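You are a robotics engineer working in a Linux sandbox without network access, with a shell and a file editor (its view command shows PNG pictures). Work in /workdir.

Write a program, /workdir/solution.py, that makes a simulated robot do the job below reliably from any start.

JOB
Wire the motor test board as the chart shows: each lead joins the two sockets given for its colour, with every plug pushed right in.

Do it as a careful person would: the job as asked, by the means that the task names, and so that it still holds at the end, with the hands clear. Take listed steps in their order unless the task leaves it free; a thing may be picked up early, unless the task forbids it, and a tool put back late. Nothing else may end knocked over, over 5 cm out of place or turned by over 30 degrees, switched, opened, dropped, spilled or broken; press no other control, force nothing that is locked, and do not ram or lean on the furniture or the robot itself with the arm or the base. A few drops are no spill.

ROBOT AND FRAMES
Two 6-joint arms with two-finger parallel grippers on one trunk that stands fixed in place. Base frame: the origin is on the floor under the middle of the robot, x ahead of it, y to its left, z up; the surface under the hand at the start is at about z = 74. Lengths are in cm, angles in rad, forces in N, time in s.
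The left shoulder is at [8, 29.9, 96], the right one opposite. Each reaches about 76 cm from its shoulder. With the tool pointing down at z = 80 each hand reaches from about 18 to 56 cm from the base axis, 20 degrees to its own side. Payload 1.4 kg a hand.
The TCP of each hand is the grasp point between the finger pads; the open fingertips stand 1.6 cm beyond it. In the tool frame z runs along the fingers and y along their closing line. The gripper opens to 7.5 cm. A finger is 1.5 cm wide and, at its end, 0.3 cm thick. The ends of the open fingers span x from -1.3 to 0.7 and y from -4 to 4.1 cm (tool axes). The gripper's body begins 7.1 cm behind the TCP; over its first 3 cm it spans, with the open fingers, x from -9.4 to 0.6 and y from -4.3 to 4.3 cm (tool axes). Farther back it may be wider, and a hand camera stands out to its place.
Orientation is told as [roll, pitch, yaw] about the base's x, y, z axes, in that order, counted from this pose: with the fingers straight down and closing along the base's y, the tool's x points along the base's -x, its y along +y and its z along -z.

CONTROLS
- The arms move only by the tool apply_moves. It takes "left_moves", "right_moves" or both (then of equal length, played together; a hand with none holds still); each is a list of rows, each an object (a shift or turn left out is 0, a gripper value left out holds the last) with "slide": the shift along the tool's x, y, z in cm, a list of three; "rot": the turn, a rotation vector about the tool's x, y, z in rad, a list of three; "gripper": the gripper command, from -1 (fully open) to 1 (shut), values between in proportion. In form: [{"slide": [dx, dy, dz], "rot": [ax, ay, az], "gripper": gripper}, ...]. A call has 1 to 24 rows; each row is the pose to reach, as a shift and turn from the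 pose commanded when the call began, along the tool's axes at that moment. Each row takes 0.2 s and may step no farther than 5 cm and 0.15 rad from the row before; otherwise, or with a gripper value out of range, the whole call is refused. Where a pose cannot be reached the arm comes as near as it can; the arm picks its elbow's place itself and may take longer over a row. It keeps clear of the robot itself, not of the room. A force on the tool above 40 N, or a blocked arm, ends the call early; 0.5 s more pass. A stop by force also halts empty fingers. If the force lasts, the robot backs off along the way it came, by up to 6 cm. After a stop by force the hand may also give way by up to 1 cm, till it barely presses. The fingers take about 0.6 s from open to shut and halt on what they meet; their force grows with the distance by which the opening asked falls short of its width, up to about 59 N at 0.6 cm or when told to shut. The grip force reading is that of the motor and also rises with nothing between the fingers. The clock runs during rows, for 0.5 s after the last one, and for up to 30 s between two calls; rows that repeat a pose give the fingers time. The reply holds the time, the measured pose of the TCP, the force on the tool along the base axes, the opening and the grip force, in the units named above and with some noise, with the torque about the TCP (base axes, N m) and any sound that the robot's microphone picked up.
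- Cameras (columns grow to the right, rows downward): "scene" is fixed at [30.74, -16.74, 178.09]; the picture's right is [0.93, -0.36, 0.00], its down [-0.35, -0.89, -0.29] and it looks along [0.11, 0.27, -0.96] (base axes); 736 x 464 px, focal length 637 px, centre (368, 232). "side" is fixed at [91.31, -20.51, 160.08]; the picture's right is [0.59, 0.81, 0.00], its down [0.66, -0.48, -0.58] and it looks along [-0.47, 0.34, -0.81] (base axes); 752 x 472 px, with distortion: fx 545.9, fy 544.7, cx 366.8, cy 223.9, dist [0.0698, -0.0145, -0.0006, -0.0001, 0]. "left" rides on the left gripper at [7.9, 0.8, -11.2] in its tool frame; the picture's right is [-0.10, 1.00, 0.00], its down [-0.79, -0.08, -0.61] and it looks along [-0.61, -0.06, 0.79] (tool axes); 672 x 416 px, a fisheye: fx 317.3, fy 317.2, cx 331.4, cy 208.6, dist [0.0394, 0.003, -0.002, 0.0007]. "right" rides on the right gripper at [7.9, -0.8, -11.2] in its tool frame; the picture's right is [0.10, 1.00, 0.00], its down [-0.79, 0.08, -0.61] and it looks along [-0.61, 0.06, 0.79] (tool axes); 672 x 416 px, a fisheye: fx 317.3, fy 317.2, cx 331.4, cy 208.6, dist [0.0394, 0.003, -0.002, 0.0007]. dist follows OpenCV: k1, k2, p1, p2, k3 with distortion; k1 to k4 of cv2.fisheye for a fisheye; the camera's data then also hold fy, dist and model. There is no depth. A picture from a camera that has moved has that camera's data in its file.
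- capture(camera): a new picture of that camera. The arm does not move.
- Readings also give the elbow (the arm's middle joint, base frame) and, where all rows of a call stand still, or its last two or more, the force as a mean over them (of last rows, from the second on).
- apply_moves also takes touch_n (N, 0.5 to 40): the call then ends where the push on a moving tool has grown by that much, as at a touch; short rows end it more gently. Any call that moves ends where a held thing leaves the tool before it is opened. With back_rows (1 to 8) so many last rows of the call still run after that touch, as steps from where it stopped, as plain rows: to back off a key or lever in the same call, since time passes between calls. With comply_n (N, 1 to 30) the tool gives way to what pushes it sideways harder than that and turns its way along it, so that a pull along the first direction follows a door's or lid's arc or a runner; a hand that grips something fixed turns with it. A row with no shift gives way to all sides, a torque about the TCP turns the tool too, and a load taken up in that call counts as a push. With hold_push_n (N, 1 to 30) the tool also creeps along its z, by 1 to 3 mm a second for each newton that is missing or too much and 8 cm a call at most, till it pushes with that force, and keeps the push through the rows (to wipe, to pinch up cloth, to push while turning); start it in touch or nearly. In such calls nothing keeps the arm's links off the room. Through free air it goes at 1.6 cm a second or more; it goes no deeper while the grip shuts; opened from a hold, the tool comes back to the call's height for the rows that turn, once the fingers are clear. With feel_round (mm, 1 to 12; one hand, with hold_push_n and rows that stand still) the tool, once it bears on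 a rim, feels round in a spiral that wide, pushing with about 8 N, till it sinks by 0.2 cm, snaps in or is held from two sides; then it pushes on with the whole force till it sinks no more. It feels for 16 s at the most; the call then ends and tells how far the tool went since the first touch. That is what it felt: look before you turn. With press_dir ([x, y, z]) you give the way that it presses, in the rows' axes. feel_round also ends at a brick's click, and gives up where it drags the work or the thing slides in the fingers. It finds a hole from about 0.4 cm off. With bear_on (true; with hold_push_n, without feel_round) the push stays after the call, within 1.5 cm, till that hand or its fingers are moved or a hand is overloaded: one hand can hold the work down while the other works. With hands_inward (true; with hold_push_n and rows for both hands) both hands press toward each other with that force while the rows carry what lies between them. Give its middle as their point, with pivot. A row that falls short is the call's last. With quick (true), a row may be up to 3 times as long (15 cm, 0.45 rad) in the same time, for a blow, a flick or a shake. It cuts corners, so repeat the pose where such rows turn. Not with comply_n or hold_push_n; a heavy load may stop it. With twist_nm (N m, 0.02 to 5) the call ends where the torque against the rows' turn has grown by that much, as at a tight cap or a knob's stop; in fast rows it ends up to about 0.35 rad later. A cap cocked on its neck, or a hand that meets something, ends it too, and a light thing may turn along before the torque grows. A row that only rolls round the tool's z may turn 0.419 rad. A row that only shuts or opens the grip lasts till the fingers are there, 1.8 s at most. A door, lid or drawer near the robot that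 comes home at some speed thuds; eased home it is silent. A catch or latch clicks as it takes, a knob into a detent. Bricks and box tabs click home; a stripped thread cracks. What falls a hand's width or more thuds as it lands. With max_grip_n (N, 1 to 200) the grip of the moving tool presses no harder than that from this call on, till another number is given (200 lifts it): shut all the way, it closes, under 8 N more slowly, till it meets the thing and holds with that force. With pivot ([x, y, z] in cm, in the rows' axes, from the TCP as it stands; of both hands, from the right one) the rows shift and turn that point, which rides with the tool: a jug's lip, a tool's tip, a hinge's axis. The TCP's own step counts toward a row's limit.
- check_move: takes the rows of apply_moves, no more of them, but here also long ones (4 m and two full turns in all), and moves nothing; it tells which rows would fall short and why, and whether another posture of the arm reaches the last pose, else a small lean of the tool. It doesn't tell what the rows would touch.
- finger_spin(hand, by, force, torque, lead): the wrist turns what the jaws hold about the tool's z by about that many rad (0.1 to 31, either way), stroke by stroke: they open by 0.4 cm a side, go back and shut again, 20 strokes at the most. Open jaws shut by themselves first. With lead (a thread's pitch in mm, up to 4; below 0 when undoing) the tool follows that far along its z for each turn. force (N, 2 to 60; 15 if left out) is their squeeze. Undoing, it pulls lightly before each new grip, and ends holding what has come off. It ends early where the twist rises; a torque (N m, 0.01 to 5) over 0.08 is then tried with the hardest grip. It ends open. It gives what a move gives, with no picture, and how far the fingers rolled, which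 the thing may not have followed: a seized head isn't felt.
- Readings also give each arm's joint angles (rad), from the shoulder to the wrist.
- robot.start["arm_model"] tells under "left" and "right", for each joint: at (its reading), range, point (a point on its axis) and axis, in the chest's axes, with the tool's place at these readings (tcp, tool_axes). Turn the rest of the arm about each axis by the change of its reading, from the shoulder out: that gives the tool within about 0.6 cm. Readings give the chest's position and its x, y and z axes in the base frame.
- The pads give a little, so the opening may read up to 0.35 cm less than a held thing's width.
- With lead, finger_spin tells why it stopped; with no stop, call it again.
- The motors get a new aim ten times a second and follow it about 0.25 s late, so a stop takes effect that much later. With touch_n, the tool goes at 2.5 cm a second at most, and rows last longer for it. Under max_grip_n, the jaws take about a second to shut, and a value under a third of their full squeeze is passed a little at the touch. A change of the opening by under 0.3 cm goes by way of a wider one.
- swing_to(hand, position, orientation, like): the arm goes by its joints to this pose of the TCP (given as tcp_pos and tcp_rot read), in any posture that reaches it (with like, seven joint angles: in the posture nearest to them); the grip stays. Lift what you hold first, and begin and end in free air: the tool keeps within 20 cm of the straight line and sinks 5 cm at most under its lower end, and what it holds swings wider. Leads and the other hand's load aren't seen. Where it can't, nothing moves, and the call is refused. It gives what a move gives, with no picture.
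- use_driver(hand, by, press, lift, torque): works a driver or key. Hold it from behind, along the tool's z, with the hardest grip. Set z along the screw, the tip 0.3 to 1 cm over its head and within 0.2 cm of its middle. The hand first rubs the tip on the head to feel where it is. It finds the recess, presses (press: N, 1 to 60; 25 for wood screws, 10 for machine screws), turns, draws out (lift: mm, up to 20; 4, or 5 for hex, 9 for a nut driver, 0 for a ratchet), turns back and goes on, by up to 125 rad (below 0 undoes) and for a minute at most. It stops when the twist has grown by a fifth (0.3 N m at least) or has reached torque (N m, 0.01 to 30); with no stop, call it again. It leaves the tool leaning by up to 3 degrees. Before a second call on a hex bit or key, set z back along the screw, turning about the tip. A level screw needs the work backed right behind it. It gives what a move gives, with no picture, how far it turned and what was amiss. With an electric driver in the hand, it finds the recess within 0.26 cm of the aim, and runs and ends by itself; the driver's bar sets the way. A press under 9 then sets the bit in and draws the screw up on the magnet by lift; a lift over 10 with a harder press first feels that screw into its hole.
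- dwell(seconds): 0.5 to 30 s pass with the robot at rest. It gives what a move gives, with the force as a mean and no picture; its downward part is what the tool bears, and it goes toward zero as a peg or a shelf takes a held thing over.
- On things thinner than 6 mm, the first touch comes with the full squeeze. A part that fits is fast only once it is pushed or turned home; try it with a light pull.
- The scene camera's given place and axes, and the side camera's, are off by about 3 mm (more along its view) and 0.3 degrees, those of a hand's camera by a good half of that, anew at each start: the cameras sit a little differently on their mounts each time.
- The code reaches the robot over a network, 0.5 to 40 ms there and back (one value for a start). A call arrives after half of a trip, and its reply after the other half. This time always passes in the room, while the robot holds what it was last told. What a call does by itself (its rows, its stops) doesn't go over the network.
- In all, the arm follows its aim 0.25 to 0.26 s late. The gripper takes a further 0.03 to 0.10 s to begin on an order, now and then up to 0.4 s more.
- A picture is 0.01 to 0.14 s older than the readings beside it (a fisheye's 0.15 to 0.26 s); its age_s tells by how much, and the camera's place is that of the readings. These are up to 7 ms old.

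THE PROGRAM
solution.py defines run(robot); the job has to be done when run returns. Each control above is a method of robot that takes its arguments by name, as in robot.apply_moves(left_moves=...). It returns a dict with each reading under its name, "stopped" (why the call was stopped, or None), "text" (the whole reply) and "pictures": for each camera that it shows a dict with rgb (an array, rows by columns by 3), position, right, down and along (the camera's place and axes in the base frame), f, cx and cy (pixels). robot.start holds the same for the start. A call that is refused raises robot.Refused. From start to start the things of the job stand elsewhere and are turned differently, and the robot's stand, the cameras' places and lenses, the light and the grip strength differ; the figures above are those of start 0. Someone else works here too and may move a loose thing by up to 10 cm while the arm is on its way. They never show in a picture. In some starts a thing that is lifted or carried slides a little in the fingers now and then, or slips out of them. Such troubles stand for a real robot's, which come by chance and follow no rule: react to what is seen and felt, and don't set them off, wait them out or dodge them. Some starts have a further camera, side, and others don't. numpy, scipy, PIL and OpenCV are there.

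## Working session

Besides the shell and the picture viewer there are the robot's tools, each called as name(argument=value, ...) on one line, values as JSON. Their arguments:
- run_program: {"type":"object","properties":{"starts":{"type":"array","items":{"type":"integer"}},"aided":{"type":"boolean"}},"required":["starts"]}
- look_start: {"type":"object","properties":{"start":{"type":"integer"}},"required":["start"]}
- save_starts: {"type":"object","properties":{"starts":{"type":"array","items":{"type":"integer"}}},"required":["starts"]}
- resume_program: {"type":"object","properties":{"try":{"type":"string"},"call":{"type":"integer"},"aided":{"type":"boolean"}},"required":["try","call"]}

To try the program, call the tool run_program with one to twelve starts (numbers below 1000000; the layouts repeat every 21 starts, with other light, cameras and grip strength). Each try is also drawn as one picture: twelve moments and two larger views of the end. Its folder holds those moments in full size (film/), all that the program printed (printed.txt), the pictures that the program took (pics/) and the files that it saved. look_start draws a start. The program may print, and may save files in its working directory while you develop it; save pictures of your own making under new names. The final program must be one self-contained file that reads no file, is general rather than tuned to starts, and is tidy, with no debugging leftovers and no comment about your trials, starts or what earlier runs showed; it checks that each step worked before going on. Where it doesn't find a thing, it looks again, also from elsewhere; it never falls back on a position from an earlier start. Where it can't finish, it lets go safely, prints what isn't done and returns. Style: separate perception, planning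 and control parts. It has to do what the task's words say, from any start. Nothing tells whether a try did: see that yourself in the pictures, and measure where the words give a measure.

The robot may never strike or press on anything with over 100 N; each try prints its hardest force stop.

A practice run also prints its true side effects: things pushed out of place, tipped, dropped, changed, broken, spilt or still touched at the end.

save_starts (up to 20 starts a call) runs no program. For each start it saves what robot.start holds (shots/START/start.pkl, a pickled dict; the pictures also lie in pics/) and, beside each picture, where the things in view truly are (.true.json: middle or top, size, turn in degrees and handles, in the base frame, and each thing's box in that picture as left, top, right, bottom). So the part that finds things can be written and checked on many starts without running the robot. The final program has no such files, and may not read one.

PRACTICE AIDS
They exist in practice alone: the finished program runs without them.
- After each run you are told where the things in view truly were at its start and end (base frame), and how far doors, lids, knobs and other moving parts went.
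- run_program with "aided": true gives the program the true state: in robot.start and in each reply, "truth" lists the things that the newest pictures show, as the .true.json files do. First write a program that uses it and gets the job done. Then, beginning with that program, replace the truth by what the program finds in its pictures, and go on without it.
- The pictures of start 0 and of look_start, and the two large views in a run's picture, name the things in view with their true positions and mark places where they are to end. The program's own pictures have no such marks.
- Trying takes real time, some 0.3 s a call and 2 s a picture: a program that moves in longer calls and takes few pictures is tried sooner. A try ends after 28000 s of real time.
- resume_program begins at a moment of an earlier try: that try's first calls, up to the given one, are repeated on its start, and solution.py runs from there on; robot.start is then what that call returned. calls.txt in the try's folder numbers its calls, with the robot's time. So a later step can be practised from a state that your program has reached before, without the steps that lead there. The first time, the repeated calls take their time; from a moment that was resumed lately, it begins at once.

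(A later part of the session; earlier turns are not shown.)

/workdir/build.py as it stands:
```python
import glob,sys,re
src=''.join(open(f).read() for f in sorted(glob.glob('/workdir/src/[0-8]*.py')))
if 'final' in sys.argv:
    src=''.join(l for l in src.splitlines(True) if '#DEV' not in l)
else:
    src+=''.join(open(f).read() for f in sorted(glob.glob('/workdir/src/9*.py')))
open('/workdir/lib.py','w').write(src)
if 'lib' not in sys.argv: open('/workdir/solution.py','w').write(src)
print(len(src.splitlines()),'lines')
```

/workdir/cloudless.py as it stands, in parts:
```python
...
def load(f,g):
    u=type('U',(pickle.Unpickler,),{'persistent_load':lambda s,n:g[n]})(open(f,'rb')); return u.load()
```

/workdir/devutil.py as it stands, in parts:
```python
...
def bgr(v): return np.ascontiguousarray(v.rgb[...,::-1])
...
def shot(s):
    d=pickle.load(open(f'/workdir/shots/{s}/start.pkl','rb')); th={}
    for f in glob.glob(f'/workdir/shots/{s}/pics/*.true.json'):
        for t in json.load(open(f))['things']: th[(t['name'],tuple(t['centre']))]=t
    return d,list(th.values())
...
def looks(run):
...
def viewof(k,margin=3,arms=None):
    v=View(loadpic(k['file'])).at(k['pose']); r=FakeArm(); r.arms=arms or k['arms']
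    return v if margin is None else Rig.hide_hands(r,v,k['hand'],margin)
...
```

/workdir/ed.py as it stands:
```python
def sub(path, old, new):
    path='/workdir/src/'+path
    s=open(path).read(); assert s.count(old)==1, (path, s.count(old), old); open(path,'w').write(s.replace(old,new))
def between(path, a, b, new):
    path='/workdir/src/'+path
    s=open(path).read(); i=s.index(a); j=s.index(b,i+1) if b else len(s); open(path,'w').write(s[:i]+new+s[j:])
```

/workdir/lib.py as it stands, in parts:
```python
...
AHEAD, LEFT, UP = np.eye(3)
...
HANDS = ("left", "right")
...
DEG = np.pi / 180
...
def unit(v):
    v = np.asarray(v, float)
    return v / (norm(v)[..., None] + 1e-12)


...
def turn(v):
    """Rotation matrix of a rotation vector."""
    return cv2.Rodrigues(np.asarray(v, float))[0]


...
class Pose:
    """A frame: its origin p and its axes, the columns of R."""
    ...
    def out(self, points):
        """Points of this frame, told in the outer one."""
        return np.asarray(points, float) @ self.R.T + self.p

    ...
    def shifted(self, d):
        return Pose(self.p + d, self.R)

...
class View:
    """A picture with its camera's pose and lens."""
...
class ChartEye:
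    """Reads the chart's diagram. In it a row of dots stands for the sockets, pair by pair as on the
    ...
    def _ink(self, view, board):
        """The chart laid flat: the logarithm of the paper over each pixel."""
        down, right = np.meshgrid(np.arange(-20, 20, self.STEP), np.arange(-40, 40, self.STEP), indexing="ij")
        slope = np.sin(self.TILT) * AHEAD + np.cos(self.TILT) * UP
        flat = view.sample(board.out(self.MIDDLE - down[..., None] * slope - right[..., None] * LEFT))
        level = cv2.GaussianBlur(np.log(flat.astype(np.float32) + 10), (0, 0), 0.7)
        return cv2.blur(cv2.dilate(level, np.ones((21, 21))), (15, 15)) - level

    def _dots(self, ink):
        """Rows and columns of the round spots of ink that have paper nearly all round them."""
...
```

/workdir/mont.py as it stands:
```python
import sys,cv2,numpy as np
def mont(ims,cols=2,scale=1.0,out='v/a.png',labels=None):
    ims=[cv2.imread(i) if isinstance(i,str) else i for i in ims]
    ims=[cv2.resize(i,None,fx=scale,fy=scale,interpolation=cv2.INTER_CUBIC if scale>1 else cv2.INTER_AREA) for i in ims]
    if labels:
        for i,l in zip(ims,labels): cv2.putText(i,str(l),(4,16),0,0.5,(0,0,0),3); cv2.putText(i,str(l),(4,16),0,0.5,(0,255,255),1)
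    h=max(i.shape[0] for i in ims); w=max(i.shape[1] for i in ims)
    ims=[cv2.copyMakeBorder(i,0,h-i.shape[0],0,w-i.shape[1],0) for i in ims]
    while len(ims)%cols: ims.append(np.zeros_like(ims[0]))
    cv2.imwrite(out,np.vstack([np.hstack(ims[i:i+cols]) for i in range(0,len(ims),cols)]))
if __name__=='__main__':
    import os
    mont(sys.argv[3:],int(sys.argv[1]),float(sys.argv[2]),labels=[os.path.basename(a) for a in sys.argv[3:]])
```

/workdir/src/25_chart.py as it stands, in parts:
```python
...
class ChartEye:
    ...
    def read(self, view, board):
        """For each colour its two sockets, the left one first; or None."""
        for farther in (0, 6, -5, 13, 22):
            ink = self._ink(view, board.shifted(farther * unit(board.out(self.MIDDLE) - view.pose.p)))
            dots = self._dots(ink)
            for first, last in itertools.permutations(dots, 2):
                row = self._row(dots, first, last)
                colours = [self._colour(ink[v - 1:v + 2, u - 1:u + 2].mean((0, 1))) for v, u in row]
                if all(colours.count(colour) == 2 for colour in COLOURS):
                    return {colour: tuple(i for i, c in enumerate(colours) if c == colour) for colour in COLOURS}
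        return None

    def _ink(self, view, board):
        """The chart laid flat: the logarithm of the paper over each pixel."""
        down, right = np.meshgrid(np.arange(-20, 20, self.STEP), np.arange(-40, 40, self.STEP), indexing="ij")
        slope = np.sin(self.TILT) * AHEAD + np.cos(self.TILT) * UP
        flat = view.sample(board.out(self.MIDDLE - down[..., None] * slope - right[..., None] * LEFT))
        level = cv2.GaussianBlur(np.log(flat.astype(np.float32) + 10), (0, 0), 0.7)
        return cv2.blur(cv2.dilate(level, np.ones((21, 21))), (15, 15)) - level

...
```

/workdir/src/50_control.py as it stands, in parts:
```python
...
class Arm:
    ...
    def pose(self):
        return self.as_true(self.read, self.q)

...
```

run_program(starts=[2,4,5,6,7,8], aided=true)

```text
start 2: the program ran to its end; ended at 33 s after 23 calls; force stops 0; side effects: none; picture: runs/021_start2/film.png
truly, at the start (base frame, cm): blue test lead middle [29.7, 3.2, 74.3]; blue plug middle [27.8, 22.1, 74.6], turned -82.0 degrees; blue plug middle [31.5, -15.8, 74.6], turned -142.0 degrees; red test lead middle [38.7, -7.4, 74.3]; red plug middle [41.2, 11.3, 74.6], turned 41.0 degrees; red plug middle [37.3, -26.2, 74.6], turned 62.0 degrees; black test lead middle [40.2, 3.9, 74.4]; black plug middle [39.8, 22.9, 74.6], turned -56.0 degrees; black plug middle [39.8, -15.1, 74.6], turned -160.0 degrees; yellow test lead middle [43.3, 1.0, 74.3]; yellow plug middle [42.6, 20.0, 74.6], turned 24.0 degrees; yellow plug middle [43.8, -18.0, 74.6], turned 169.0 degrees; green test lead middle [46.4, 0.1, 74.3]; green plug middle [45.8, 19.1, 74.6], turned -60.0 degrees; green plug middle [46.7, -18.9, 74.6], turned -91.0 degrees; toggle switch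 middle [60.5, 1.5, 79.3], turned to -18.0 degrees (shut -18.0, open 18.0)
truly, at the end (base frame, cm): blue test lead middle [29.7, 3.2, 74.3]; blue plug middle [27.8, 22.1, 74.6], turned -82.0 degrees; blue plug middle [31.5, -15.8, 74.6], turned -142.0 degrees; red test lead middle [38.7, -7.4, 74.3]; red plug middle [41.2, 11.3, 74.6], turned 41.0 degrees; red plug middle [37.3, -26.2, 74.6], turned 62.0 degrees; black test lead middle [40.2, 3.9, 74.4]; black plug middle [39.8, 22.9, 74.6], turned -56.0 degrees; black plug middle [39.8, -15.1, 74.6], turned -160.0 degrees; yellow test lead middle [43.3, 1.0, 74.3]; yellow plug middle [42.6, 20.0, 74.6], turned 24.0 degrees; yellow plug middle [43.8, -18.0, 74.6], turned 169.0 degrees; green test lead middle [46.4, 0.1, 74.3]; green plug middle [45.8, 19.1, 74.6], turned -60.0 degrees; green plug middle [46.7, -18.9, 74.6], turned -91.0 degrees; toggle switch middle [60.5, 1.5, 79.3], turned to -18.0 degrees (shut -18.0, open 18.0)
truly, parts that move: toggle switch turns from -18 (shut) to 18 (open) degrees: -18 at the start, -18 to -18 on the way, -18 at the end

start 4: the program ran to its end; ended at 33 s after 23 calls; force stops 0; side effects: none; picture: runs/021_start4/film.png
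truly, at the start (base frame, cm): blue test lead middle [23.1, -2.0, 74.3]; blue plug middle [23.1, 17.0, 74.6], turned -88.0 degrees; blue plug middle [22.9, -21.0, 74.6], turned -148.0 degrees; red test lead middle [29.4, 3.4, 74.3]; red plug middle [27.7, 22.3, 74.6], turned 3.0 degrees; red plug middle [30.9, -15.5, 74.6], turned -157.0 degrees; black test lead middle [35.2, -4.9, 74.3]; black plug middle [35.4, 14.1, 74.6], turned -63.0 degrees; black plug middle [34.8, -23.9, 74.6], turned -93.0 degrees; yellow test lead middle [39.9, -3.4, 74.3]; yellow plug middle [40.1, 15.6, 74.6], turned 18.0 degrees; yellow plug middle [39.5, -22.4, 74.6], turned 167.0 degrees; green test lead middle [43.1, 6.3, 74.3]; green plug middle [43.2, 25.3, 74.6], turned -62.0 degrees; green plug middle [42.7, -12.7, 74.6], turned -93.0 degrees; toggle switch middle [55.5, 6.5, 79.3], turned to -18.0 degrees (shut -18.0, open 18.0)
truly, at the end (base frame, cm): blue test lead middle [23.1, -2.0, 74.3]; blue plug middle [23.1, 17.0, 74.6], turned -88.0 degrees; blue plug middle [22.9, -21.0, 74.6], turned -148.0 degrees; red test lead middle [29.4, 3.4, 74.3]; red plug middle [27.7, 22.3, 74.6], turned 3.0 degrees; red plug middle [30.9, -15.5, 74.6], turned -157.0 degrees; black test lead middle [35.2, -4.9, 74.3]; black plug middle [35.4, 14.1, 74.6], turned -63.0 degrees; black plug middle [34.8, -23.9, 74.6], turned -93.0 degrees; yellow test lead middle [39.9, -3.4, 74.3]; yellow plug middle [40.1, 15.6, 74.6], turned 18.0 degrees; yellow plug middle [39.5, -22.4, 74.6], turned 167.0 degrees; green test lead middle [43.1, 6.3, 74.3]; green plug middle [43.2, 25.3, 74.6], turned -62.0 degrees; green plug middle [42.7, -12.7, 74.6], turned -93.0 degrees; toggle switch middle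 [55.5, 6.5, 79.3], turned to -18.0 degrees (shut -18.0, open 18.0)
truly, parts that move: toggle switch turns from -18 (shut) to 18 (open) degrees: -18 at the start, -18 to -18 on the way, -18 at the end

start 5: the program ran to its end; ended at 33 s after 23 calls; force stops 0; side effects: none; picture: runs/021_start5/film.png
truly, at the start (base frame, cm): blue test lead middle [32.4, -8.1, 74.4]; blue plug middle [28.5, 10.4, 74.6], turned -121.0 degrees; blue plug middle [35.1, -26.9, 74.6], turned -50.0 degrees; red test lead middle [32.1, 0.0, 74.3]; red plug middle [28.8, 18.2, 74.6], turned 39.0 degrees; red plug middle [30.8, -18.8, 74.6], turned -72.0 degrees; black test lead middle [37.4, 2.0, 74.3]; black plug middle [37.3, 21.0, 74.6], turned -62.0 degrees; black plug middle [37.3, -17.0, 74.6], turned -92.0 degrees; yellow test lead middle [41.5, -1.6, 74.3]; yellow plug middle [41.8, 17.4, 74.6], turned 18.0 degrees; yellow plug middle [40.9, -20.6, 74.6], turned 167.0 degrees; green test lead middle [46.6, -6.2, 74.3]; green plug middle [47.6, 12.8, 74.6], turned -65.0 degrees; green plug middle [45.4, -25.2, 74.6], turned -95.0 degrees; brown mailer left inner wall middle [41.3, -38.1, 74.1], turned to 0.0 degrees (shut 90.0, open 0.0)
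truly, at the end (base frame, cm): blue test lead middle [32.4, -8.1, 74.4]; blue plug middle [28.5, 10.4, 74.6], turned -121.0 degrees; blue plug middle [35.1, -26.9, 74.6], turned -50.0 degrees; red test lead middle [32.1, 0.0, 74.3]; red plug middle [28.8, 18.2, 74.6], turned 39.0 degrees; red plug middle [30.8, -18.8, 74.6], turned -72.0 degrees; black test lead middle [37.4, 2.0, 74.3]; black plug middle [37.3, 21.0, 74.6], turned -62.0 degrees; black plug middle [37.3, -17.0, 74.6], turned -92.0 degrees; yellow test lead middle [41.5, -1.6, 74.3]; yellow plug middle [41.8, 17.4, 74.6], turned 18.0 degrees; yellow plug middle [40.9, -20.6, 74.6], turned 167.0 degrees; green test lead middle [46.6, -6.2, 74.3]; green plug middle [47.6, 12.8, 74.6], turned -65.0 degrees; green plug middle [45.4, -25.2, 74.6], turned -95.0 degrees; toggle switch middle [60.5, 1.5, 79.3], turned to -18.0 degrees (shut -18.0, open 18.0)
truly, parts that move: brown mailer left inner wall turns from 90 (shut) to 0 (open) degrees: 0 at the start, 0 to 0 on the way, 0 at the end; toggle switch turns from -18 (shut) to 18 (open) degrees: -18 at the start, -18 to -18 on the way, -18 at the end

start 6: the program ran to its end; ended at 34 s after 23 calls; force stops 0; side effects: none; picture: runs/021_start6/film.png
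truly, at the start (base frame, cm): blue test lead middle [28.1, -14.8, 74.4]; blue plug middle [24.1, 3.7, 74.6], turned 99.0 degrees; blue plug middle [35.2, -32.3, 74.6], turned -82.0 degrees; red test lead middle [26.4, -11.6, 74.3]; red plug middle [28.4, 7.3, 74.6], turned -7.0 degrees; red plug middle [24.4, -30.4, 74.6], turned -40.0 degrees; black test lead middle [30.7, -11.0, 74.4]; black plug middle [32.1, 8.0, 74.6], turned -98.0 degrees; black plug middle [27.0, -29.5, 74.6], turned 73.0 degrees; yellow test lead middle [34.4, 0.5, 74.3]; yellow plug middle [32.0, 19.3, 74.6], turned 22.0 degrees; yellow plug middle [36.3, -18.4, 74.6], turned 108.0 degrees; green test lead middle [38.2, -0.1, 74.3]; green plug middle [35.6, 18.7, 74.6], turned -54.0 degrees; green plug middle [40.5, -19.0, 74.6], turned -85.0 degrees; brown mailer left inner wall middle [36.3, -43.1, 74.1], turned to 0.0 degrees (shut 90.0, open 0.0)
truly, at the end (base frame, cm): blue test lead middle [28.1, -14.8, 74.4]; blue plug middle [24.1, 3.7, 74.6], turned 99.0 degrees; blue plug middle [35.2, -32.3, 74.6], turned -82.0 degrees; red test lead middle [26.4, -11.6, 74.3]; red plug middle [28.4, 7.3, 74.6], turned -7.0 degrees; red plug middle [24.4, -30.4, 74.6], turned -40.0 degrees; black test lead middle [30.7, -11.0, 74.4]; black plug middle [32.1, 8.0, 74.6], turned -98.0 degrees; black plug middle [27.0, -29.5, 74.6], turned 73.0 degrees; yellow test lead middle [34.4, 0.5, 74.3]; yellow plug middle [32.0, 19.3, 74.6], turned 22.0 degrees; yellow plug middle [36.3, -18.4, 74.6], turned 108.0 degrees; green test lead middle [38.2, -0.1, 74.3]; green plug middle [35.6, 18.7, 74.6], turned -54.0 degrees; green plug middle [40.5, -19.0, 74.6], turned -85.0 degrees; toggle switch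 middle [55.5, -3.5, 79.3], turned to -18.0 degrees (shut -18.0, open 18.0)
truly, parts that move: brown mailer left inner wall turns from 90 (shut) to 0 (open) degrees: 0 at the start, 0 to 0 on the way, 0 at the end; toggle switch turns from -18 (shut) to 18 (open) degrees: -18 at the start, -18 to -18 on the way, -18 at the end

start 7: the program ran to its end; ended at 35 s after 23 calls; force stops 0; side effects: none; picture: runs/021_start7/film.png
truly, at the start (base frame, cm): blue test lead middle [25.5, 4.4, 74.3]; blue plug middle [24.1, 23.4, 74.6], turned -89.0 degrees; blue plug middle [26.7, -14.6, 74.6], turned -98.0 degrees; red test lead middle [30.6, -4.3, 74.4]; red plug middle [33.5, 14.4, 74.6], turned 49.0 degrees; red plug middle [30.4, -23.0, 74.6], turned 27.0 degrees; black test lead middle [29.8, 9.9, 74.3]; black plug middle [27.5, 28.8, 74.6], turned -83.0 degrees; black plug middle [33.6, -8.7, 74.6], turned -66.0 degrees; yellow test lead middle [35.9, -0.9, 74.3]; yellow plug middle [35.6, 18.1, 74.6], turned 23.0 degrees; yellow plug middle [35.9, -19.9, 74.6], turned 167.0 degrees; green test lead middle [40.7, 6.7, 74.3]; green plug middle [41.7, 25.7, 74.6], turned -65.0 degrees; green plug middle [39.5, -12.3, 74.6], turned -95.0 degrees; toggle switch middle [55.5, 6.5, 79.3], turned to -18.0 degrees (shut -18.0, open 18.0)
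truly, at the end (base frame, cm): blue test lead middle [25.5, 4.4, 74.3]; blue plug middle [24.1, 23.4, 74.6], turned -89.0 degrees; blue plug middle [26.7, -14.6, 74.6], turned -98.0 degrees; red test lead middle [30.6, -4.3, 74.4]; red plug middle [33.5, 14.4, 74.6], turned 49.0 degrees; red plug middle [30.4, -23.0, 74.6], turned 27.0 degrees; black test lead middle [29.8, 9.9, 74.3]; black plug middle [27.5, 28.8, 74.6], turned -83.0 degrees; black plug middle [33.6, -8.7, 74.6], turned -66.0 degrees; yellow test lead middle [35.9, -0.9, 74.3]; yellow plug middle [35.6, 18.1, 74.6], turned 23.0 degrees; yellow plug middle [35.9, -19.9, 74.6], turned 167.0 degrees; green test lead middle [40.7, 6.7, 74.3]; green plug middle [41.7, 25.7, 74.6], turned -65.0 degrees; green plug middle [39.5, -12.3, 74.6], turned -95.0 degrees; toggle switch middle [55.5, 6.5, 79.3], turned to -18.0 degrees (shut -18.0, open 18.0)
truly, parts that move: toggle switch turns from -18 (shut) to 18 (open) degrees: -18 at the start, -18 to -18 on the way, -18 at the end

start 8: the program ran to its end; ended at 34 s after 23 calls; force stops 0; side effects: none; picture: runs/021_start8/film.png
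truly, at the start (base frame, cm): blue test lead middle [19.0, 8.5, 74.3]; blue plug middle [18.2, 27.5, 74.6], turned -86.0 degrees; blue plug middle [19.6, -10.5, 74.6], turned -146.0 degrees; red test lead middle [23.3, 5.9, 74.3]; red plug middle [23.7, 24.9, 74.6], turned -3.0 degrees; red plug middle [22.8, -13.0, 74.6], turned -164.0 degrees; black test lead middle [28.9, 10.9, 74.4]; black plug middle [27.5, 29.8, 74.6], turned 8.0 degrees; black plug middle [32.2, -7.7, 74.6], turned 108.0 degrees; yellow test lead middle [30.6, 1.4, 74.3]; yellow plug middle [33.3, 20.2, 74.6], turned 81.0 degrees; yellow plug middle [27.8, -17.3, 74.6], turned 147.0 degrees; green test lead middle [33.1, 10.1, 74.3]; green plug middle [31.0, 29.0, 74.6], turned 71.0 degrees; green plug middle [35.0, -8.8, 74.6], turned -42.0 degrees; toggle switch middle [50.5, 6.5, 79.3], turned to -18.0 degrees (shut -18.0, open 18.0)
truly, at the end (base frame, cm): blue test lead middle [19.0, 8.5, 74.3]; blue plug middle [18.2, 27.5, 74.6], turned -86.0 degrees; blue plug middle [19.6, -10.5, 74.6], turned -146.0 degrees; red test lead middle [23.3, 5.9, 74.3]; red plug middle [23.7, 24.9, 74.6], turned -3.0 degrees; red plug middle [22.8, -13.0, 74.6], turned -164.0 degrees; black test lead middle [28.9, 10.9, 74.4]; black plug middle [27.5, 29.8, 74.6], turned 8.0 degrees; black plug middle [32.2, -7.7, 74.6], turned 108.0 degrees; yellow test lead middle [30.6, 1.4, 74.3]; yellow plug middle [33.3, 20.2, 74.6], turned 81.0 degrees; yellow plug middle [27.8, -17.3, 74.6], turned 147.0 degrees; green test lead middle [33.1, 10.1, 74.3]; green plug middle [31.0, 29.0, 74.6], turned 71.0 degrees; green plug middle [35.0, -8.8, 74.6], turned -42.0 degrees; toggle switch middle [50.5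, 6.5, 79.3], turned to -18.0 degrees (shut -18.0, open 18.0)
truly, parts that move: toggle switch turns from -18 (shut) to 18 (open) degrees: -18 at the start, -18 to -18 on the way, -18 at the end
```

```bash
cd /workdir; for d in runs/021*; do echo $d; grep -v "look " $d/notes.txt | cut -c1-150; cat $d/printed.txt | tail -5; done; ls -la --time-style=full-iso runs/021*/notes.txt
```

```text
runs/021_start2
[2 t2 r4] board board=[54.38  0.88 78.  ]
[6 t5 r9] chart r=None p=[ 44.01  70.94 133.85]
[7 t5 r11] chart r=red02yel14gre58blu69bla37 p=[ 66.36 -69.44 133.85]
[9 t9 r14] chart r=red02yel14gre58blu69bla37 p=[ 44.35   7.74 102.05]
[11 t12 r17] chart r=red02yel14gre58blu69bla37 p=[ 44.53  -5.99 101.89]
[13 t16 r21] chart r=red02yel14gre58blu69bla37 p=[44.61 13.59 97.91]
[15 t19 r25] chart r=red02yel14gre58blu69bla37 p=[ 44.42 -11.69  98.11]
[17 t23 r28] chart r=red02yel14gre58blu69bla37 p=[ 40.33   1.67 106.01]
[19 t26 r32] chart r=red02yel14gre58blu69bla37 p=[ 40.08  -0.07 106.16]
[21 t30 r35] chart r=red02yel14gre58blu69bla37 p=[ 44.48  19.63 103.76]
[23 t33 r38] chart r=red02yel14gre58blu69bla37 p=[ 44.56 -17.6  104.05]
[23 t33 r38] end
runs/021_start4
[2 t2 r3] board board=[49.43  6.5  78.  ]
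[6 t5 r9] chart r=None p=[ 28.89  74.08 141.29]
[7 t5 r10] chart r=red02yel14gre58blu69bla37 p=[ 18.31 -67.58 141.29]
[9 t9 r13] chart r=red02yel14gre58blu69bla37 p=[ 39.2   13.38 102.07]
[11 t12 r16] chart r=red02yel14gre58blu69bla37 p=[ 39.48  -0.49 101.92]
[13 t16 r20] chart r=red02yel14gre58blu69bla37 p=[39.38 19.38 98.2 ]
[15 t19 r23] chart r=red02yel14gre58blu69bla37 p=[39.59 -6.24 98.04]
[17 t23 r27] chart r=red02yel14gre58blu69bla37 p=[ 39.44   7.33 106.1 ]
[19 t27 r30] chart r=red02yel14gre58blu69bla37 p=[ 31.49   5.6  106.23]
[21 t30 r33] chart r=red02yel14gre58blu69bla37 p=[ 39.51  25.32 104.07]
[23 t33 r36] chart r=red02yel14gre58blu69bla37 p=[ 39.44 -12.4  103.56]
[23 t33 r36] end
runs/021_start5
[2 t2 r3] board board=[54.85  1.41 78.  ]
[6 t5 r9] chart r=None p=[ 43.69  64.52 143.76]
[7 t5 r10] chart r=red02yel14gre58blu69bla37 p=[ 64.98 -63.61 144.21]
[9 t9 r13] chart r=red02yel14gre58blu69bla37 p=[ 44.78   8.22 102.29]
[11 t12 r16] chart r=red02yel14gre58blu69bla37 p=[ 45.02  -5.33 102.06]
[13 t15 r20] chart r=red02yel14gre58blu69bla37 p=[45.06 14.22 98.06]
[15 t19 r24] chart r=red02yel14gre58blu69bla37 p=[ 45.05 -11.2   98.12]
[16 t23 r25] travel force f=[4.7  0.65]
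[17 t23 r27] chart r=red02yel14gre58blu69bla37 p=[ 40.85   2.25 105.99]
[19 t26 r31] chart r=red02yel14gre58blu69bla37 p=[ 40.78   0.61 106.07]
[21 t30 r34] chart r=red02yel14gre58blu69bla37 p=[ 45.14  20.11 104.03]
[23 t33 r37] chart r=red02yel14gre58blu69bla37 p=[ 45.1  -17.16 104.02]
[23 t33 r37] end
runs/021_start6
[2 t2 r4] board board=[49.84 -2.4  78.  ]
[6 t5 r9] chart r=red02yel14gre58blu69bla37 p=[ 54.76  46.04 162.61]
[7 t5 r10] chart r=red02yel14gre58blu69bla37 p=[ 16.4  -88.39 120.82]
[9 t9 r14] chart r=red02yel14gre58blu69bla37 p=[ 40.04   4.34 102.09]
[11 t12 r17] chart r=red02yel14gre58blu69bla37 p=[ 39.79  -9.19 102.1 ]
[13 t16 r21] chart r=red02yel14gre58blu69bla37 p=[39.96 10.13 97.99]
[15 t19 r25] chart r=red02yel14gre58blu69bla37 p=[ 40.   -15.04  98.17]
[17 t23 r28] chart r=red02yel14gre58blu69bla37 p=[ 35.83  -1.64 106.09]
[19 t27 r32] chart r=red02yel14gre58blu69bla37 p=[ 39.75  -3.35 106.16]
[21 t30 r35] chart r=red02yel14gre58blu69bla37 p=[ 40.12  16.26 103.86]
[23 t34 r38] chart r=red02yel14gre58blu69bla37 p=[ 40.11 -21.05 104.01]
[23 t34 r38] end
runs/021_start7
[2 t2 r4] board board=[48.87  6.58 78.  ]
[6 t5 r10] chart r=None p=[ 47.58 -53.42 156.51]
[7 t5 r11] chart r=None p=[ 79.22  55.91 146.88]
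[9 t9 r14] chart r=None p=[ 38.69  13.42 102.04]
[11 t13 r18] chart r=None p=[ 38.98  -0.24 102.16]
[13 t16 r22] chart r=None p=[39.05 19.46 98.06]
[15 t20 r26] chart r=None p=[39.21 -6.22 98.09]
[17 t24 r29] chart r=None p=[ 38.81   7.51 106.02]
[18 t28 r31] travel force f=[0.94 4.44]
[19 t28 r33] chart r=None p=[ 34.91   5.87 106.14]
[21 t32 r37] chart r=None p=[ 38.86  25.26 103.98]
[23 t35 r40] chart r=None p=[ 38.85 -11.93 104.08]
[23 t35 r40] end
runs/021_start8
[2 t2 r3] board board=[44.32  6.23 78.  ]
[6 t5 r9] chart r=None p=[ 44.6  -66.75 141.74]
[7 t5 r10] chart r=None p=[ 70.77  55.03 156.75]
[9 t9 r14] chart r=red02yel14gre58blu69bla37 p=[ 34.28  13.02 102.13]
[11 t12 r17] chart r=red02yel14gre58blu69bla37 p=[ 34.24  -0.59 102.15]
[13 t16 r20] chart r=red02yel14gre58blu69bla37 p=[34.37 18.86 98.11]
[15 t19 r24] chart r=red02yel14gre58blu69bla37 p=[34.51 -6.48 98.16]
[17 t23 r27] chart r=red02yel14gre58blu69bla37 p=[ 34.19   7.01 105.99]
[19 t27 r31] chart r=red02yel14gre58blu69bla37 p=[ 34.22   5.44 106.01]
[21 t31 r35] chart r=red02yel14gre58blu69bla37 p=[ 34.38  24.86 104.28]
[23 t34 r38] chart r=red02yel14gre58blu69bla37 p=[ 34.39 -12.41 103.91]
[23 t34 r38] end
-rw-r--r-- 1 agent agent 1245 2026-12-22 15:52:04.996142308 +0000 runs/021_start2/notes.txt
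-rw-r--r-- 1 agent agent 1239 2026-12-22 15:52:22.592143050 +0000 runs/021_start4/notes.txt
-rw-r--r-- 1 agent agent 1123 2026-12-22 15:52:04.480142286 +0000 runs/021_start5/notes.txt
-rw-r--r-- 1 agent agent 1186 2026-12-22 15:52:04.760142298 +0000 runs/021_start6/notes.txt
-rw-r--r-- 1 agent agent 1091 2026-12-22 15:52:06.544142373 +0000 runs/021_start7/notes.txt
-rw-r--r-- 1 agent agent 1141 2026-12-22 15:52:23.468143087 +0000 runs/021_start8/notes.txt
```

```bash
cd /workdir; cat > /tmp/c6.py <<'E'
import sys; sys.path.insert(0,'/workdir')
from devutil import *
E=ChartEye(); L,K=looks(sys.argv[1]); ims=[]
for n,k in list(K.items())[2:4]:
    v=viewof(k); ink=E._ink(v,k['board']); dots=E._dots(ink); im=(np.exp(-ink).clip(0,1)[...,::-1]*255).astype(np.uint8).copy()
    for y,x in dots: cv2.circle(im,(int(x),int(y)),7,(255,0,255),1)
    ims.append(np.hstack([bgr(v),cv2.resize(im,(830,416))]))
cv2.imwrite('/workdir/v/a.png',np.vstack(ims))
E
python3 /tmp/c6.py 021_start7
```

```text
(no output)
```

View /workdir/v/a.png

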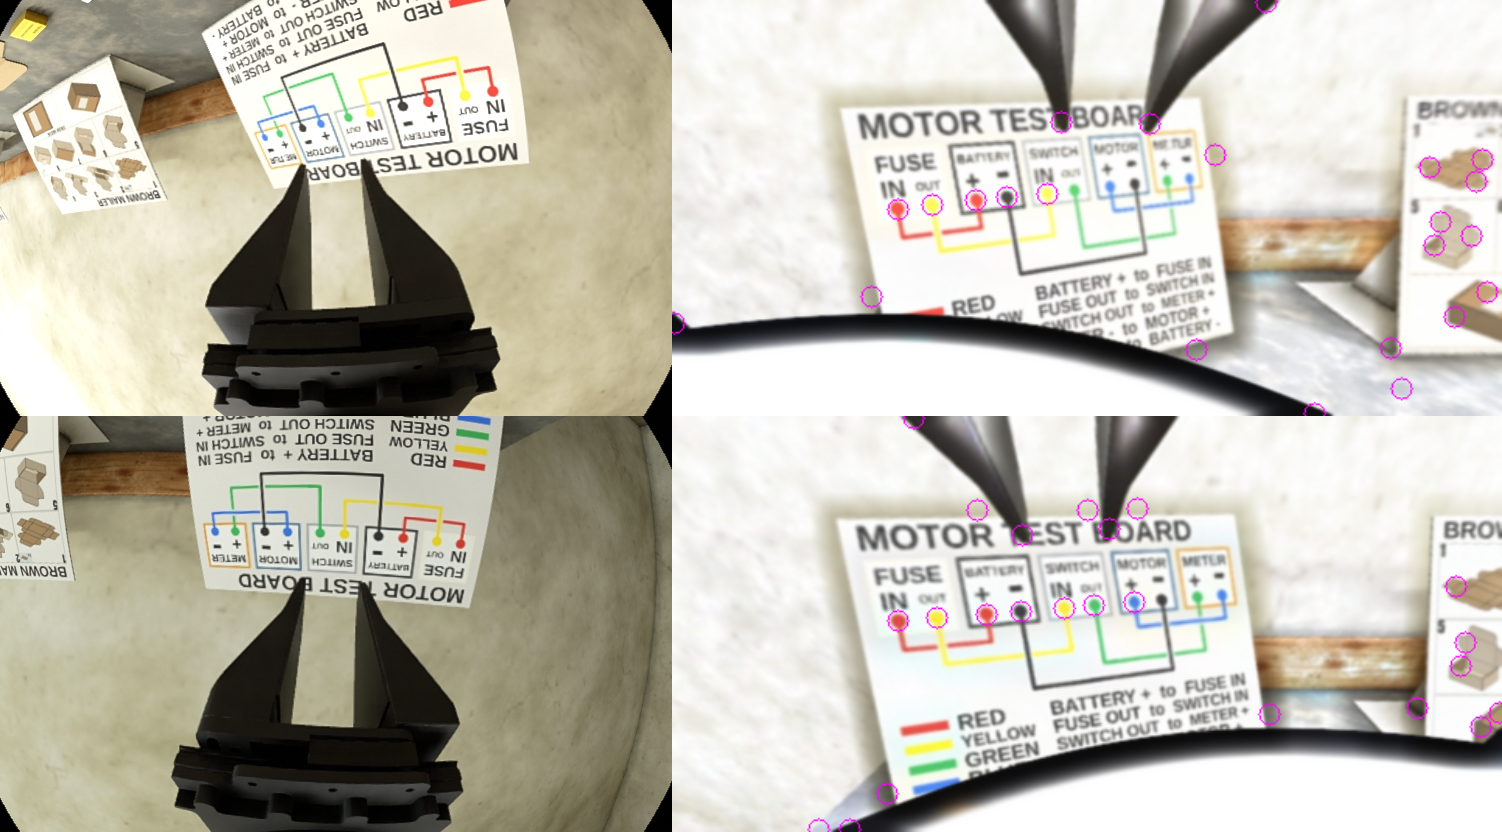

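```bash
cd /workdir; cat > /tmp/e.py <<'E'
import sys; sys.path.insert(0,'/workdir')
from ed import *
sub('25_chart.py','''        for farther in (0, 6, -5, 13, 22):
            ink = self._ink(view, board.shifted(farther * unit(board.out(self.MIDDLE) - view.pose.p)))
''','''        middle = board.out(self.MIDDLE)
        for yaw, farther in itertools.product((0, 18, -18, 34, -34), (0, 6, -5, 13, 22)):
            ink = self._ink(view, Pose(middle + farther * unit(middle - view.pose.p), turn(yaw * DEG * UP) @ board.R))
''')
sub('25_chart.py','''    def _ink(self, view, board):''','''    def _ink(self, view, easel):''')
sub('25_chart.py','''board.out(self.MIDDLE - down[..., None] * slope''','''easel.out(-down[..., None] * slope''')
E
python3 /tmp/e.py; python3 build.py; cat > /tmp/c7.py <<'E'
import sys; sys.path.insert(0,'/workdir')
from devutil import *
CH={"red": (0, 2), "yellow": (1, 4), "green": (5, 8), "blue": (6, 9), "black": (3, 7)}
E=ChartEye(); Bs=pickle.load(open('/workdir/v/boards.pkl','rb'))
for run in ['021_start7','021_start8']:
    L,K=looks(run); print(run,[ (lambda r: r and r==CH)(E.read(viewof(k),k['board'])) for k in list(K.values())[2:]])
for s in range(40):
    d,_=shot(s); b=Pose(Bs[s%21],np.eye(3)); t=time.time()
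    print(s,[(lambda r: r and r==CH)(E.read(View(d['pictures'][c]),b)) for c in d['pictures'] if c not in HANDS],'%.1f'%(time.time()-t),end=' | ')
E
python3 /tmp/c7.py
```

```text
2046 lines
021_start7 [True, True, True, True, True, True, True, True]
021_start8 [True, True, True, True, True, True, True, True]
0 [True, True] 0.1 | 1 [True, None] 0.8 | 2 [None, True] 1.0 | 3 [True, None] 0.8 | 4 [None, True] 0.8 | 5 [None, True] 0.9 | 6 [True, True] 0.1 | 7 [None, None] 1.4 | 8 [None, None] 1.4 | 9 [True, None] 0.7 | 10 [None, True] 0.7 | 11 [True, None] 0.8 | 12 [True, None] 0.8 | 13 [True, True] 0.2 | 14 [None, True] 0.7 | 15 [True, True] 0.1 | 16 [None, None] 1.5 | 17 [None, True] 1.2 | 18 [True, None] 1.0 | 19 [True, None] 0.8 | 20 [None, None] 1.6 | 21 [True, None] 0.8 | 22 [True, None] 0.7 | 23 [None, True] 0.7 | 24 [True, True] 0.1 | 25 [None, True] 0.7 | 26 [True, True] 0.1 | 27 [True, None] 0.9 | 28 [None, True] 0.8 | 29 [True, None] 0.7 | 30 [True, None] 0.7 | 31 [True, None] 0.7 | 32 [True, None] 0.8 | 33 [None, None] 1.6 | 34 [None, True] 0.7 | 35 [True, True] 0.1 | 36 [None, True] 0.9 | 37 [None, True] 1.0 | 38 [True, True] 0.1 | 39 [True, True] 0.1 | 
```

```bash
cd /workdir; mv mode.txt old/mode_chart.txt
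```

```text
(no output)
```

run_program(starts=[43,45,51,55], aided=true)

```text
start 43: the program ran to its end; ended at 537 s after 376 calls; force stops 0; side effects: none; picture: runs/022_start43/film.png
truly, at the start (base frame, cm): blue test lead middle [38.8, -6.4, 74.3]; blue plug middle [39.5, 12.6, 74.6], turned -90.0 degrees; blue plug middle [38.0, -25.4, 74.6], turned -150.0 degrees; red test lead middle [27.6, -3.4, 74.3]; red plug middle [27.6, 15.6, 74.6], turned -2.0 degrees; red plug middle [27.3, -22.4, 74.6], turned -163.0 degrees; black test lead middle [32.1, 1.1, 74.3]; black plug middle [32.7, 20.1, 74.6], turned -64.0 degrees; black plug middle [31.2, -17.8, 74.6], turned -94.0 degrees; yellow test lead middle [36.9, 3.1, 74.3]; yellow plug middle [37.5, 22.1, 74.6], turned 14.0 degrees; yellow plug middle [36.1, -15.9, 74.6], turned 169.0 degrees; green test lead middle [40.6, 2.1, 74.3]; green plug middle [41.4, 21.1, 74.6], turned -65.0 degrees; green plug middle [39.5, -16.8, 74.6], turned -95.0 degrees; toggle switch middle [55.5, 1.5, 79.3], turned to -18.0 degrees (shut -18.0, open 18.0)
truly, at the end (base frame, cm): blue test lead middle [51.6, -13.2, 88.8]; blue plug middle [49.5, -6.0, 79.1], turned 179.0 degrees; blue plug middle [49.5, -19.8, 79.1], turned 0.0 degrees; red test lead middle [50.8, 17.7, 89.3]; red plug middle [49.5, 22.8, 79.1], turned 180.0 degrees; red plug middle [49.5, 13.2, 79.1], turned 0.0 degrees; black test lead middle [50.7, -0.8, 88.4]; black plug middle [49.5, 9.0, 79.1], turned 179.0 degrees; black plug middle [49.5, -10.2, 79.1], turned 0.0 degrees; yellow test lead middle [51.2, 10.9, 88.8]; yellow plug middle [49.5, 18.6, 79.1], turned 180.0 degrees; yellow plug middle [49.5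, 3.6, 79.1], turned 0.0 degrees; green test lead middle [52.4, -8.3, 88.2]; green plug middle [49.5, -0.6, 79.1], turned 179.0 degrees; green plug middle [49.5, -15.6, 79.1], turned 0.0 degrees; toggle switch middle [55.5, 1.5, 79.3], turned to -18.0 degrees (shut -18.0, open 18.0)
truly, parts that move: toggle switch turns from -18 (shut) to 18 (open) degrees: -18 at the start, -18 to -18 on the way, -18 at the end; brown mailer left inner wall turns from 90 (shut) to 0 (open) degrees: 0 at the start, 0 to 0 on the way, 0 at the end
Chart: red joins FUSE IN and BATTERY +
Chart: yellow joins FUSE OUT and SWITCH IN
Chart: green joins SWITCH OUT and METER +
Chart: blue joins MOTOR + and METER -
Chart: black joins BATTERY - and MOTOR -
the red plug didn't snap into BATTERY +
All five leads are wired.

start 45: the program ran to its end; ended at 539 s after 377 calls; force stops 0; side effects: none; picture: runs/022_start45/film.png
truly, at the start (base frame, cm): blue test lead middle [35.4, -13.1, 74.3]; blue plug middle [30.8, 5.3, 74.6], turned 119.0 degrees; blue plug middle [42.3, -30.6, 74.6], turned -42.0 degrees; red test lead middle [45.7, -15.8, 74.3]; red plug middle [45.0, 3.2, 74.6], turned 49.0 degrees; red plug middle [47.6, -34.6, 74.6], turned 65.0 degrees; black test lead middle [36.1, -14.5, 74.4]; black plug middle [37.4, 4.3, 74.6], turned -133.0 degrees; black plug middle [38.5, -33.2, 74.6], turned -169.0 degrees; yellow test lead middle [41.6, -4.1, 74.3]; yellow plug middle [42.2, 14.9, 74.6], turned -72.0 degrees; yellow plug middle [40.5, -23.1, 74.6], turned -115.0 degrees; green test lead middle [47.5, -5.7, 74.3]; green plug middle [47.2, 13.3, 74.6], turned -80.0 degrees; green plug middle [48.5, -24.7, 74.6], turned -76.0 degrees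; brown mailer left front ear middle [32.3, -50.9, 74.1], turned to -0.0 degrees (shut 90.0, open 0.0)
truly, at the end (base frame, cm): blue test lead middle [55.4, -18.2, 89.1]; blue plug middle [54.5, -11.0, 79.1], turned 179.0 degrees; blue plug middle [54.5, -24.8, 79.1], turned 1.0 degrees; red test lead middle [56.1, 12.0, 89.1]; red plug middle [54.5, 17.8, 79.1], turned -180.0 degrees; red plug middle [54.5, 8.2, 79.1], turned 0.0 degrees; black test lead middle [55.1, -6.1, 88.4]; black plug middle [54.5, 4.0, 79.1], turned 179.0 degrees; black plug middle [54.5, -15.2, 79.1], turned 0.0 degrees; yellow test lead middle [55.8, 6.0, 88.9]; yellow plug middle [54.5, 13.6, 79.1], turned 180.0 degrees; yellow plug middle [54.5, -1.4, 79.1], turned 0.0 degrees; green test lead middle [55.6, -13.8, 88.8]; green plug middle [54.5, -5.6, 79.1], turned -180.0 degrees; green plug middle [54.5, -20.6, 79.1], turned 1.0 degrees; toggle switch middle [60.5, -3.5, 79.3], turned to -18.0 degrees (shut -18.0, open 18.0)
truly, parts that move: brown mailer left front ear turns from 90 (shut) to 0 (open) degrees: -0 at the start, -0 to -0 on the way, -0 at the end; toggle switch turns from -18 (shut) to 18 (open) degrees: -18 at the start, -18 to -18 on the way, -18 at the end; brown mailer left inner wall turns from 90 (shut) to 0 (open) degrees: 0 at the start, 0 to 0 on the way, 0 at the end
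Chart: red joins FUSE IN and BATTERY +
Chart: yellow joins FUSE OUT and SWITCH IN
Chart: green joins SWITCH OUT and METER +
Chart: blue joins MOTOR + and METER -
Chart: black joins BATTERY - and MOTOR -
All five leads are wired.

start 51: the program ran to its end; ended at 598 s after 408 calls; force stops 0; side effects: none; picture: runs/022_start51/film.png
truly, at the start (base frame, cm): blue test lead middle [31.0, -11.0, 74.3]; blue plug middle [31.7, 8.0, 74.6], turned -160.0 degrees; blue plug middle [29.9, -30.0, 74.6], turned -173.0 degrees; red test lead middle [26.3, -0.9, 74.3]; red plug middle [22.9, 17.8, 74.6], turned -47.0 degrees; red plug middle [28.3, -19.8, 74.6], turned -139.0 degrees; black test lead middle [37.1, -9.0, 74.3]; black plug middle [33.0, 9.5, 74.6], turned -72.0 degrees; black plug middle [39.2, -27.9, 74.6], turned -94.0 degrees; yellow test lead middle [35.7, 6.6, 74.4]; yellow plug middle [34.1, 25.5, 74.6], turned -64.0 degrees; yellow plug middle [35.8, -12.4, 74.6], turned 80.0 degrees; green test lead middle [43.2, 0.2, 74.3]; green plug middle [43.1, 19.2, 74.6], turned -62.0 degrees; green plug middle [43.1, -18.8, 74.6], turned -92.0 degrees; toggle switch middle [55.5, 1.5, 79.3], turned to -18.0 degrees (shut -18.0, open 18.0)
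truly, at the end (base frame, cm): blue test lead middle [50.8, -13.0, 89.1]; blue plug middle [49.5, -6.0, 79.1], turned 178.0 degrees; blue plug middle [49.5, -19.8, 79.1], turned 0.0 degrees; red test lead middle [50.8, 17.7, 89.3]; red plug middle [49.5, 22.8, 79.1], turned 180.0 degrees; red plug middle [49.5, 13.2, 79.1], turned 0.0 degrees; black test lead middle [50.4, -0.7, 88.4]; black plug middle [49.5, 9.0, 79.1], turned 180.0 degrees; black plug middle [49.5, -10.2, 79.1], turned 1.0 degrees; yellow test lead middle [51.1, 11.0, 88.8]; yellow plug middle [49.5, 18.6, 79.1], turned -180.0 degrees; yellow plug middle [49.5, 3.6, 79.1], turned 1.0 degrees; green test lead middle [50.9, -8.5, 88.8]; green plug middle [49.5, -0.6, 79.1], turned 180.0 degrees; green plug middle [49.5, -15.6, 79.1], turned 0.0 degrees; toggle switch middle [55.5, 1.5, 79.3], turned to -18.0 degrees (shut -18.0, open 18.0)
truly, parts that move: toggle switch turns from -18 (shut) to 18 (open) degrees: -18 at the start, -18 to -18 on the way, -18 at the end; brown mailer left inner wall turns from 90 (shut) to 0 (open) degrees: 0 at the start, 0 to 0 on the way, 0 at the end
Chart: red joins FUSE IN and BATTERY +
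Chart: yellow joins FUSE OUT and SWITCH IN
Chart: green joins SWITCH OUT and METER +
Chart: blue joins MOTOR + and METER -
Chart: black joins BATTERY - and MOTOR -
the green plug didn't snap into METER +
the red plug didn't snap into BATTERY +
Setback: a move ended early (a pose was out of reach)
All five leads are wired.

start 55: the program ran to its end; ended at 1019 s after 670 calls; force stops 0; side effects: none; picture: runs/022_start55/film.png
truly, at the start (base frame, cm): blue test lead middle [27.4, -12.1, 74.4]; blue plug middle [31.4, 6.5, 74.6], turned -56.0 degrees; blue plug middle [22.7, -30.4, 74.6], turned 164.0 degrees; red test lead middle [27.4, -15.3, 74.4]; red plug middle [22.9, 3.1, 74.6], turned 9.0 degrees; red plug middle [31.7, -33.8, 74.6], turned -166.0 degrees; black test lead middle [27.9, -3.5, 74.4]; black plug middle [27.5, 15.4, 74.6], turned -29.0 degrees; black plug middle [27.6, -22.3, 74.7], turned 83.0 degrees; yellow test lead middle [33.4, 0.9, 74.3]; yellow plug middle [33.6, 19.9, 74.6], turned 22.0 degrees; yellow plug middle [32.9, -18.1, 74.6], turned 165.0 degrees; green test lead middle [37.6, -3.7, 74.3]; green plug middle [37.1, 15.3, 74.6], turned -61.0 degrees; green plug middle [37.9, -22.7, 74.6], turned -91.0 degrees; toggle switch middle [50.5, -3.5, 79.3], turned to -18.0 degrees (shut -18.0, open 18.0)
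truly, at the end (base frame, cm): blue test lead middle [21.6, 3.5, 74.8]; blue plug middle [23.1, 14.5, 74.8], turned -100.0 degrees; blue plug middle [26.1, -9.8, 74.6], turned 88.0 degrees; red test lead middle [12.8, 3.7, 63.0]; red plug middle [11.8, 4.2, 44.5], turned -2.0 degrees; red plug middle [22.2, 3.4, 74.6], turned -4.0 degrees; black test lead middle [45.6, -7.5, 82.4]; black plug middle [44.5, 4.0, 79.1], turned 91.0 degrees; black plug middle [44.5, -15.2, 79.1], turned 90.0 degrees; yellow test lead middle [50.2, 5.4, 84.1]; yellow plug middle [44.5, 13.6, 79.1], turned 179.0 degrees; yellow plug middle [44.5, -1.4, 79.1], turned 0.0 degrees; green test lead middle [46.1, -13.4, 88.8]; green plug middle [44.5, -5.6, 79.1], turned 180.0 degrees; green plug middle [44.5, -20.6, 79.1], turned -1.0 degrees; brown mailer left inner wall middle [31.3, -43.1, 74.1], turned to 0.0 degrees (shut 90.0, open 0.0)
truly, parts that move: toggle switch turns from -18 (shut) to 18 (open) degrees: -18 at the start, -18 to -18 on the way, -18 at the end; brown mailer left inner wall turns from 90 (shut) to 0 (open) degrees: 0 at the start, 0 to 0 on the way, 0 at the end
Chart: red joins FUSE IN and BATTERY +
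Chart: yellow joins FUSE OUT and SWITCH IN
Chart: green joins SWITCH OUT and METER +
Chart: blue joins MOTOR + and METER -
Chart: black joins BATTERY - and MOTOR -
Setback: a move ended early (a pose was out of reach)
the left fingers closed to 1.4 cm, which isn't a plug's width
the left fingers closed to 1.4 cm, which isn't a plug's width
Setback: the left hand got no hold of the blue plug
the left fingers closed to 1.5 cm, which isn't a plug's width
Setback: a move ended early (a pose was out of reach)
Setback: a move ended early (a pose was out of reach)
Setback: a move ended early (a pose was out of reach)
Setback: a move ended early (a pose was out of reach)
the left fingers closed to 1.5 cm, which isn't a plug's width
the left fingers closed to 1.6 cm, which isn't a plug's width
Setback: the left hand got no hold of the blue plug
the left fingers closed to 1.5 cm, which isn't a plug's width
the left fingers closed to 1.6 cm, which isn't a plug's width
Setback: the left hand got no hold of the blue plug
the left fingers closed to 1.6 cm, which isn't a plug's width
the left fingers closed to 1.5 cm, which isn't a plug's width
Setback: the left hand got no hold of the blue plug
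the left fingers closed to 1.6 cm, which isn't a plug's width
the left fingers closed to 1.6 cm, which isn't a plug's width
Setback: the left hand got no hold of the blue plug
Setback: a move ended early (a pose was out of reach)
the left fingers closed to 1.6 cm, which isn't a plug's width
the left fingers closed to 1.6 cm, which isn't a plug's width
Setback: the left hand got no hold of the blue plug
Setback: a move ended early (a pose was out of reach)
Giving up: there were too many setbacks
Not wired: red, blue
```

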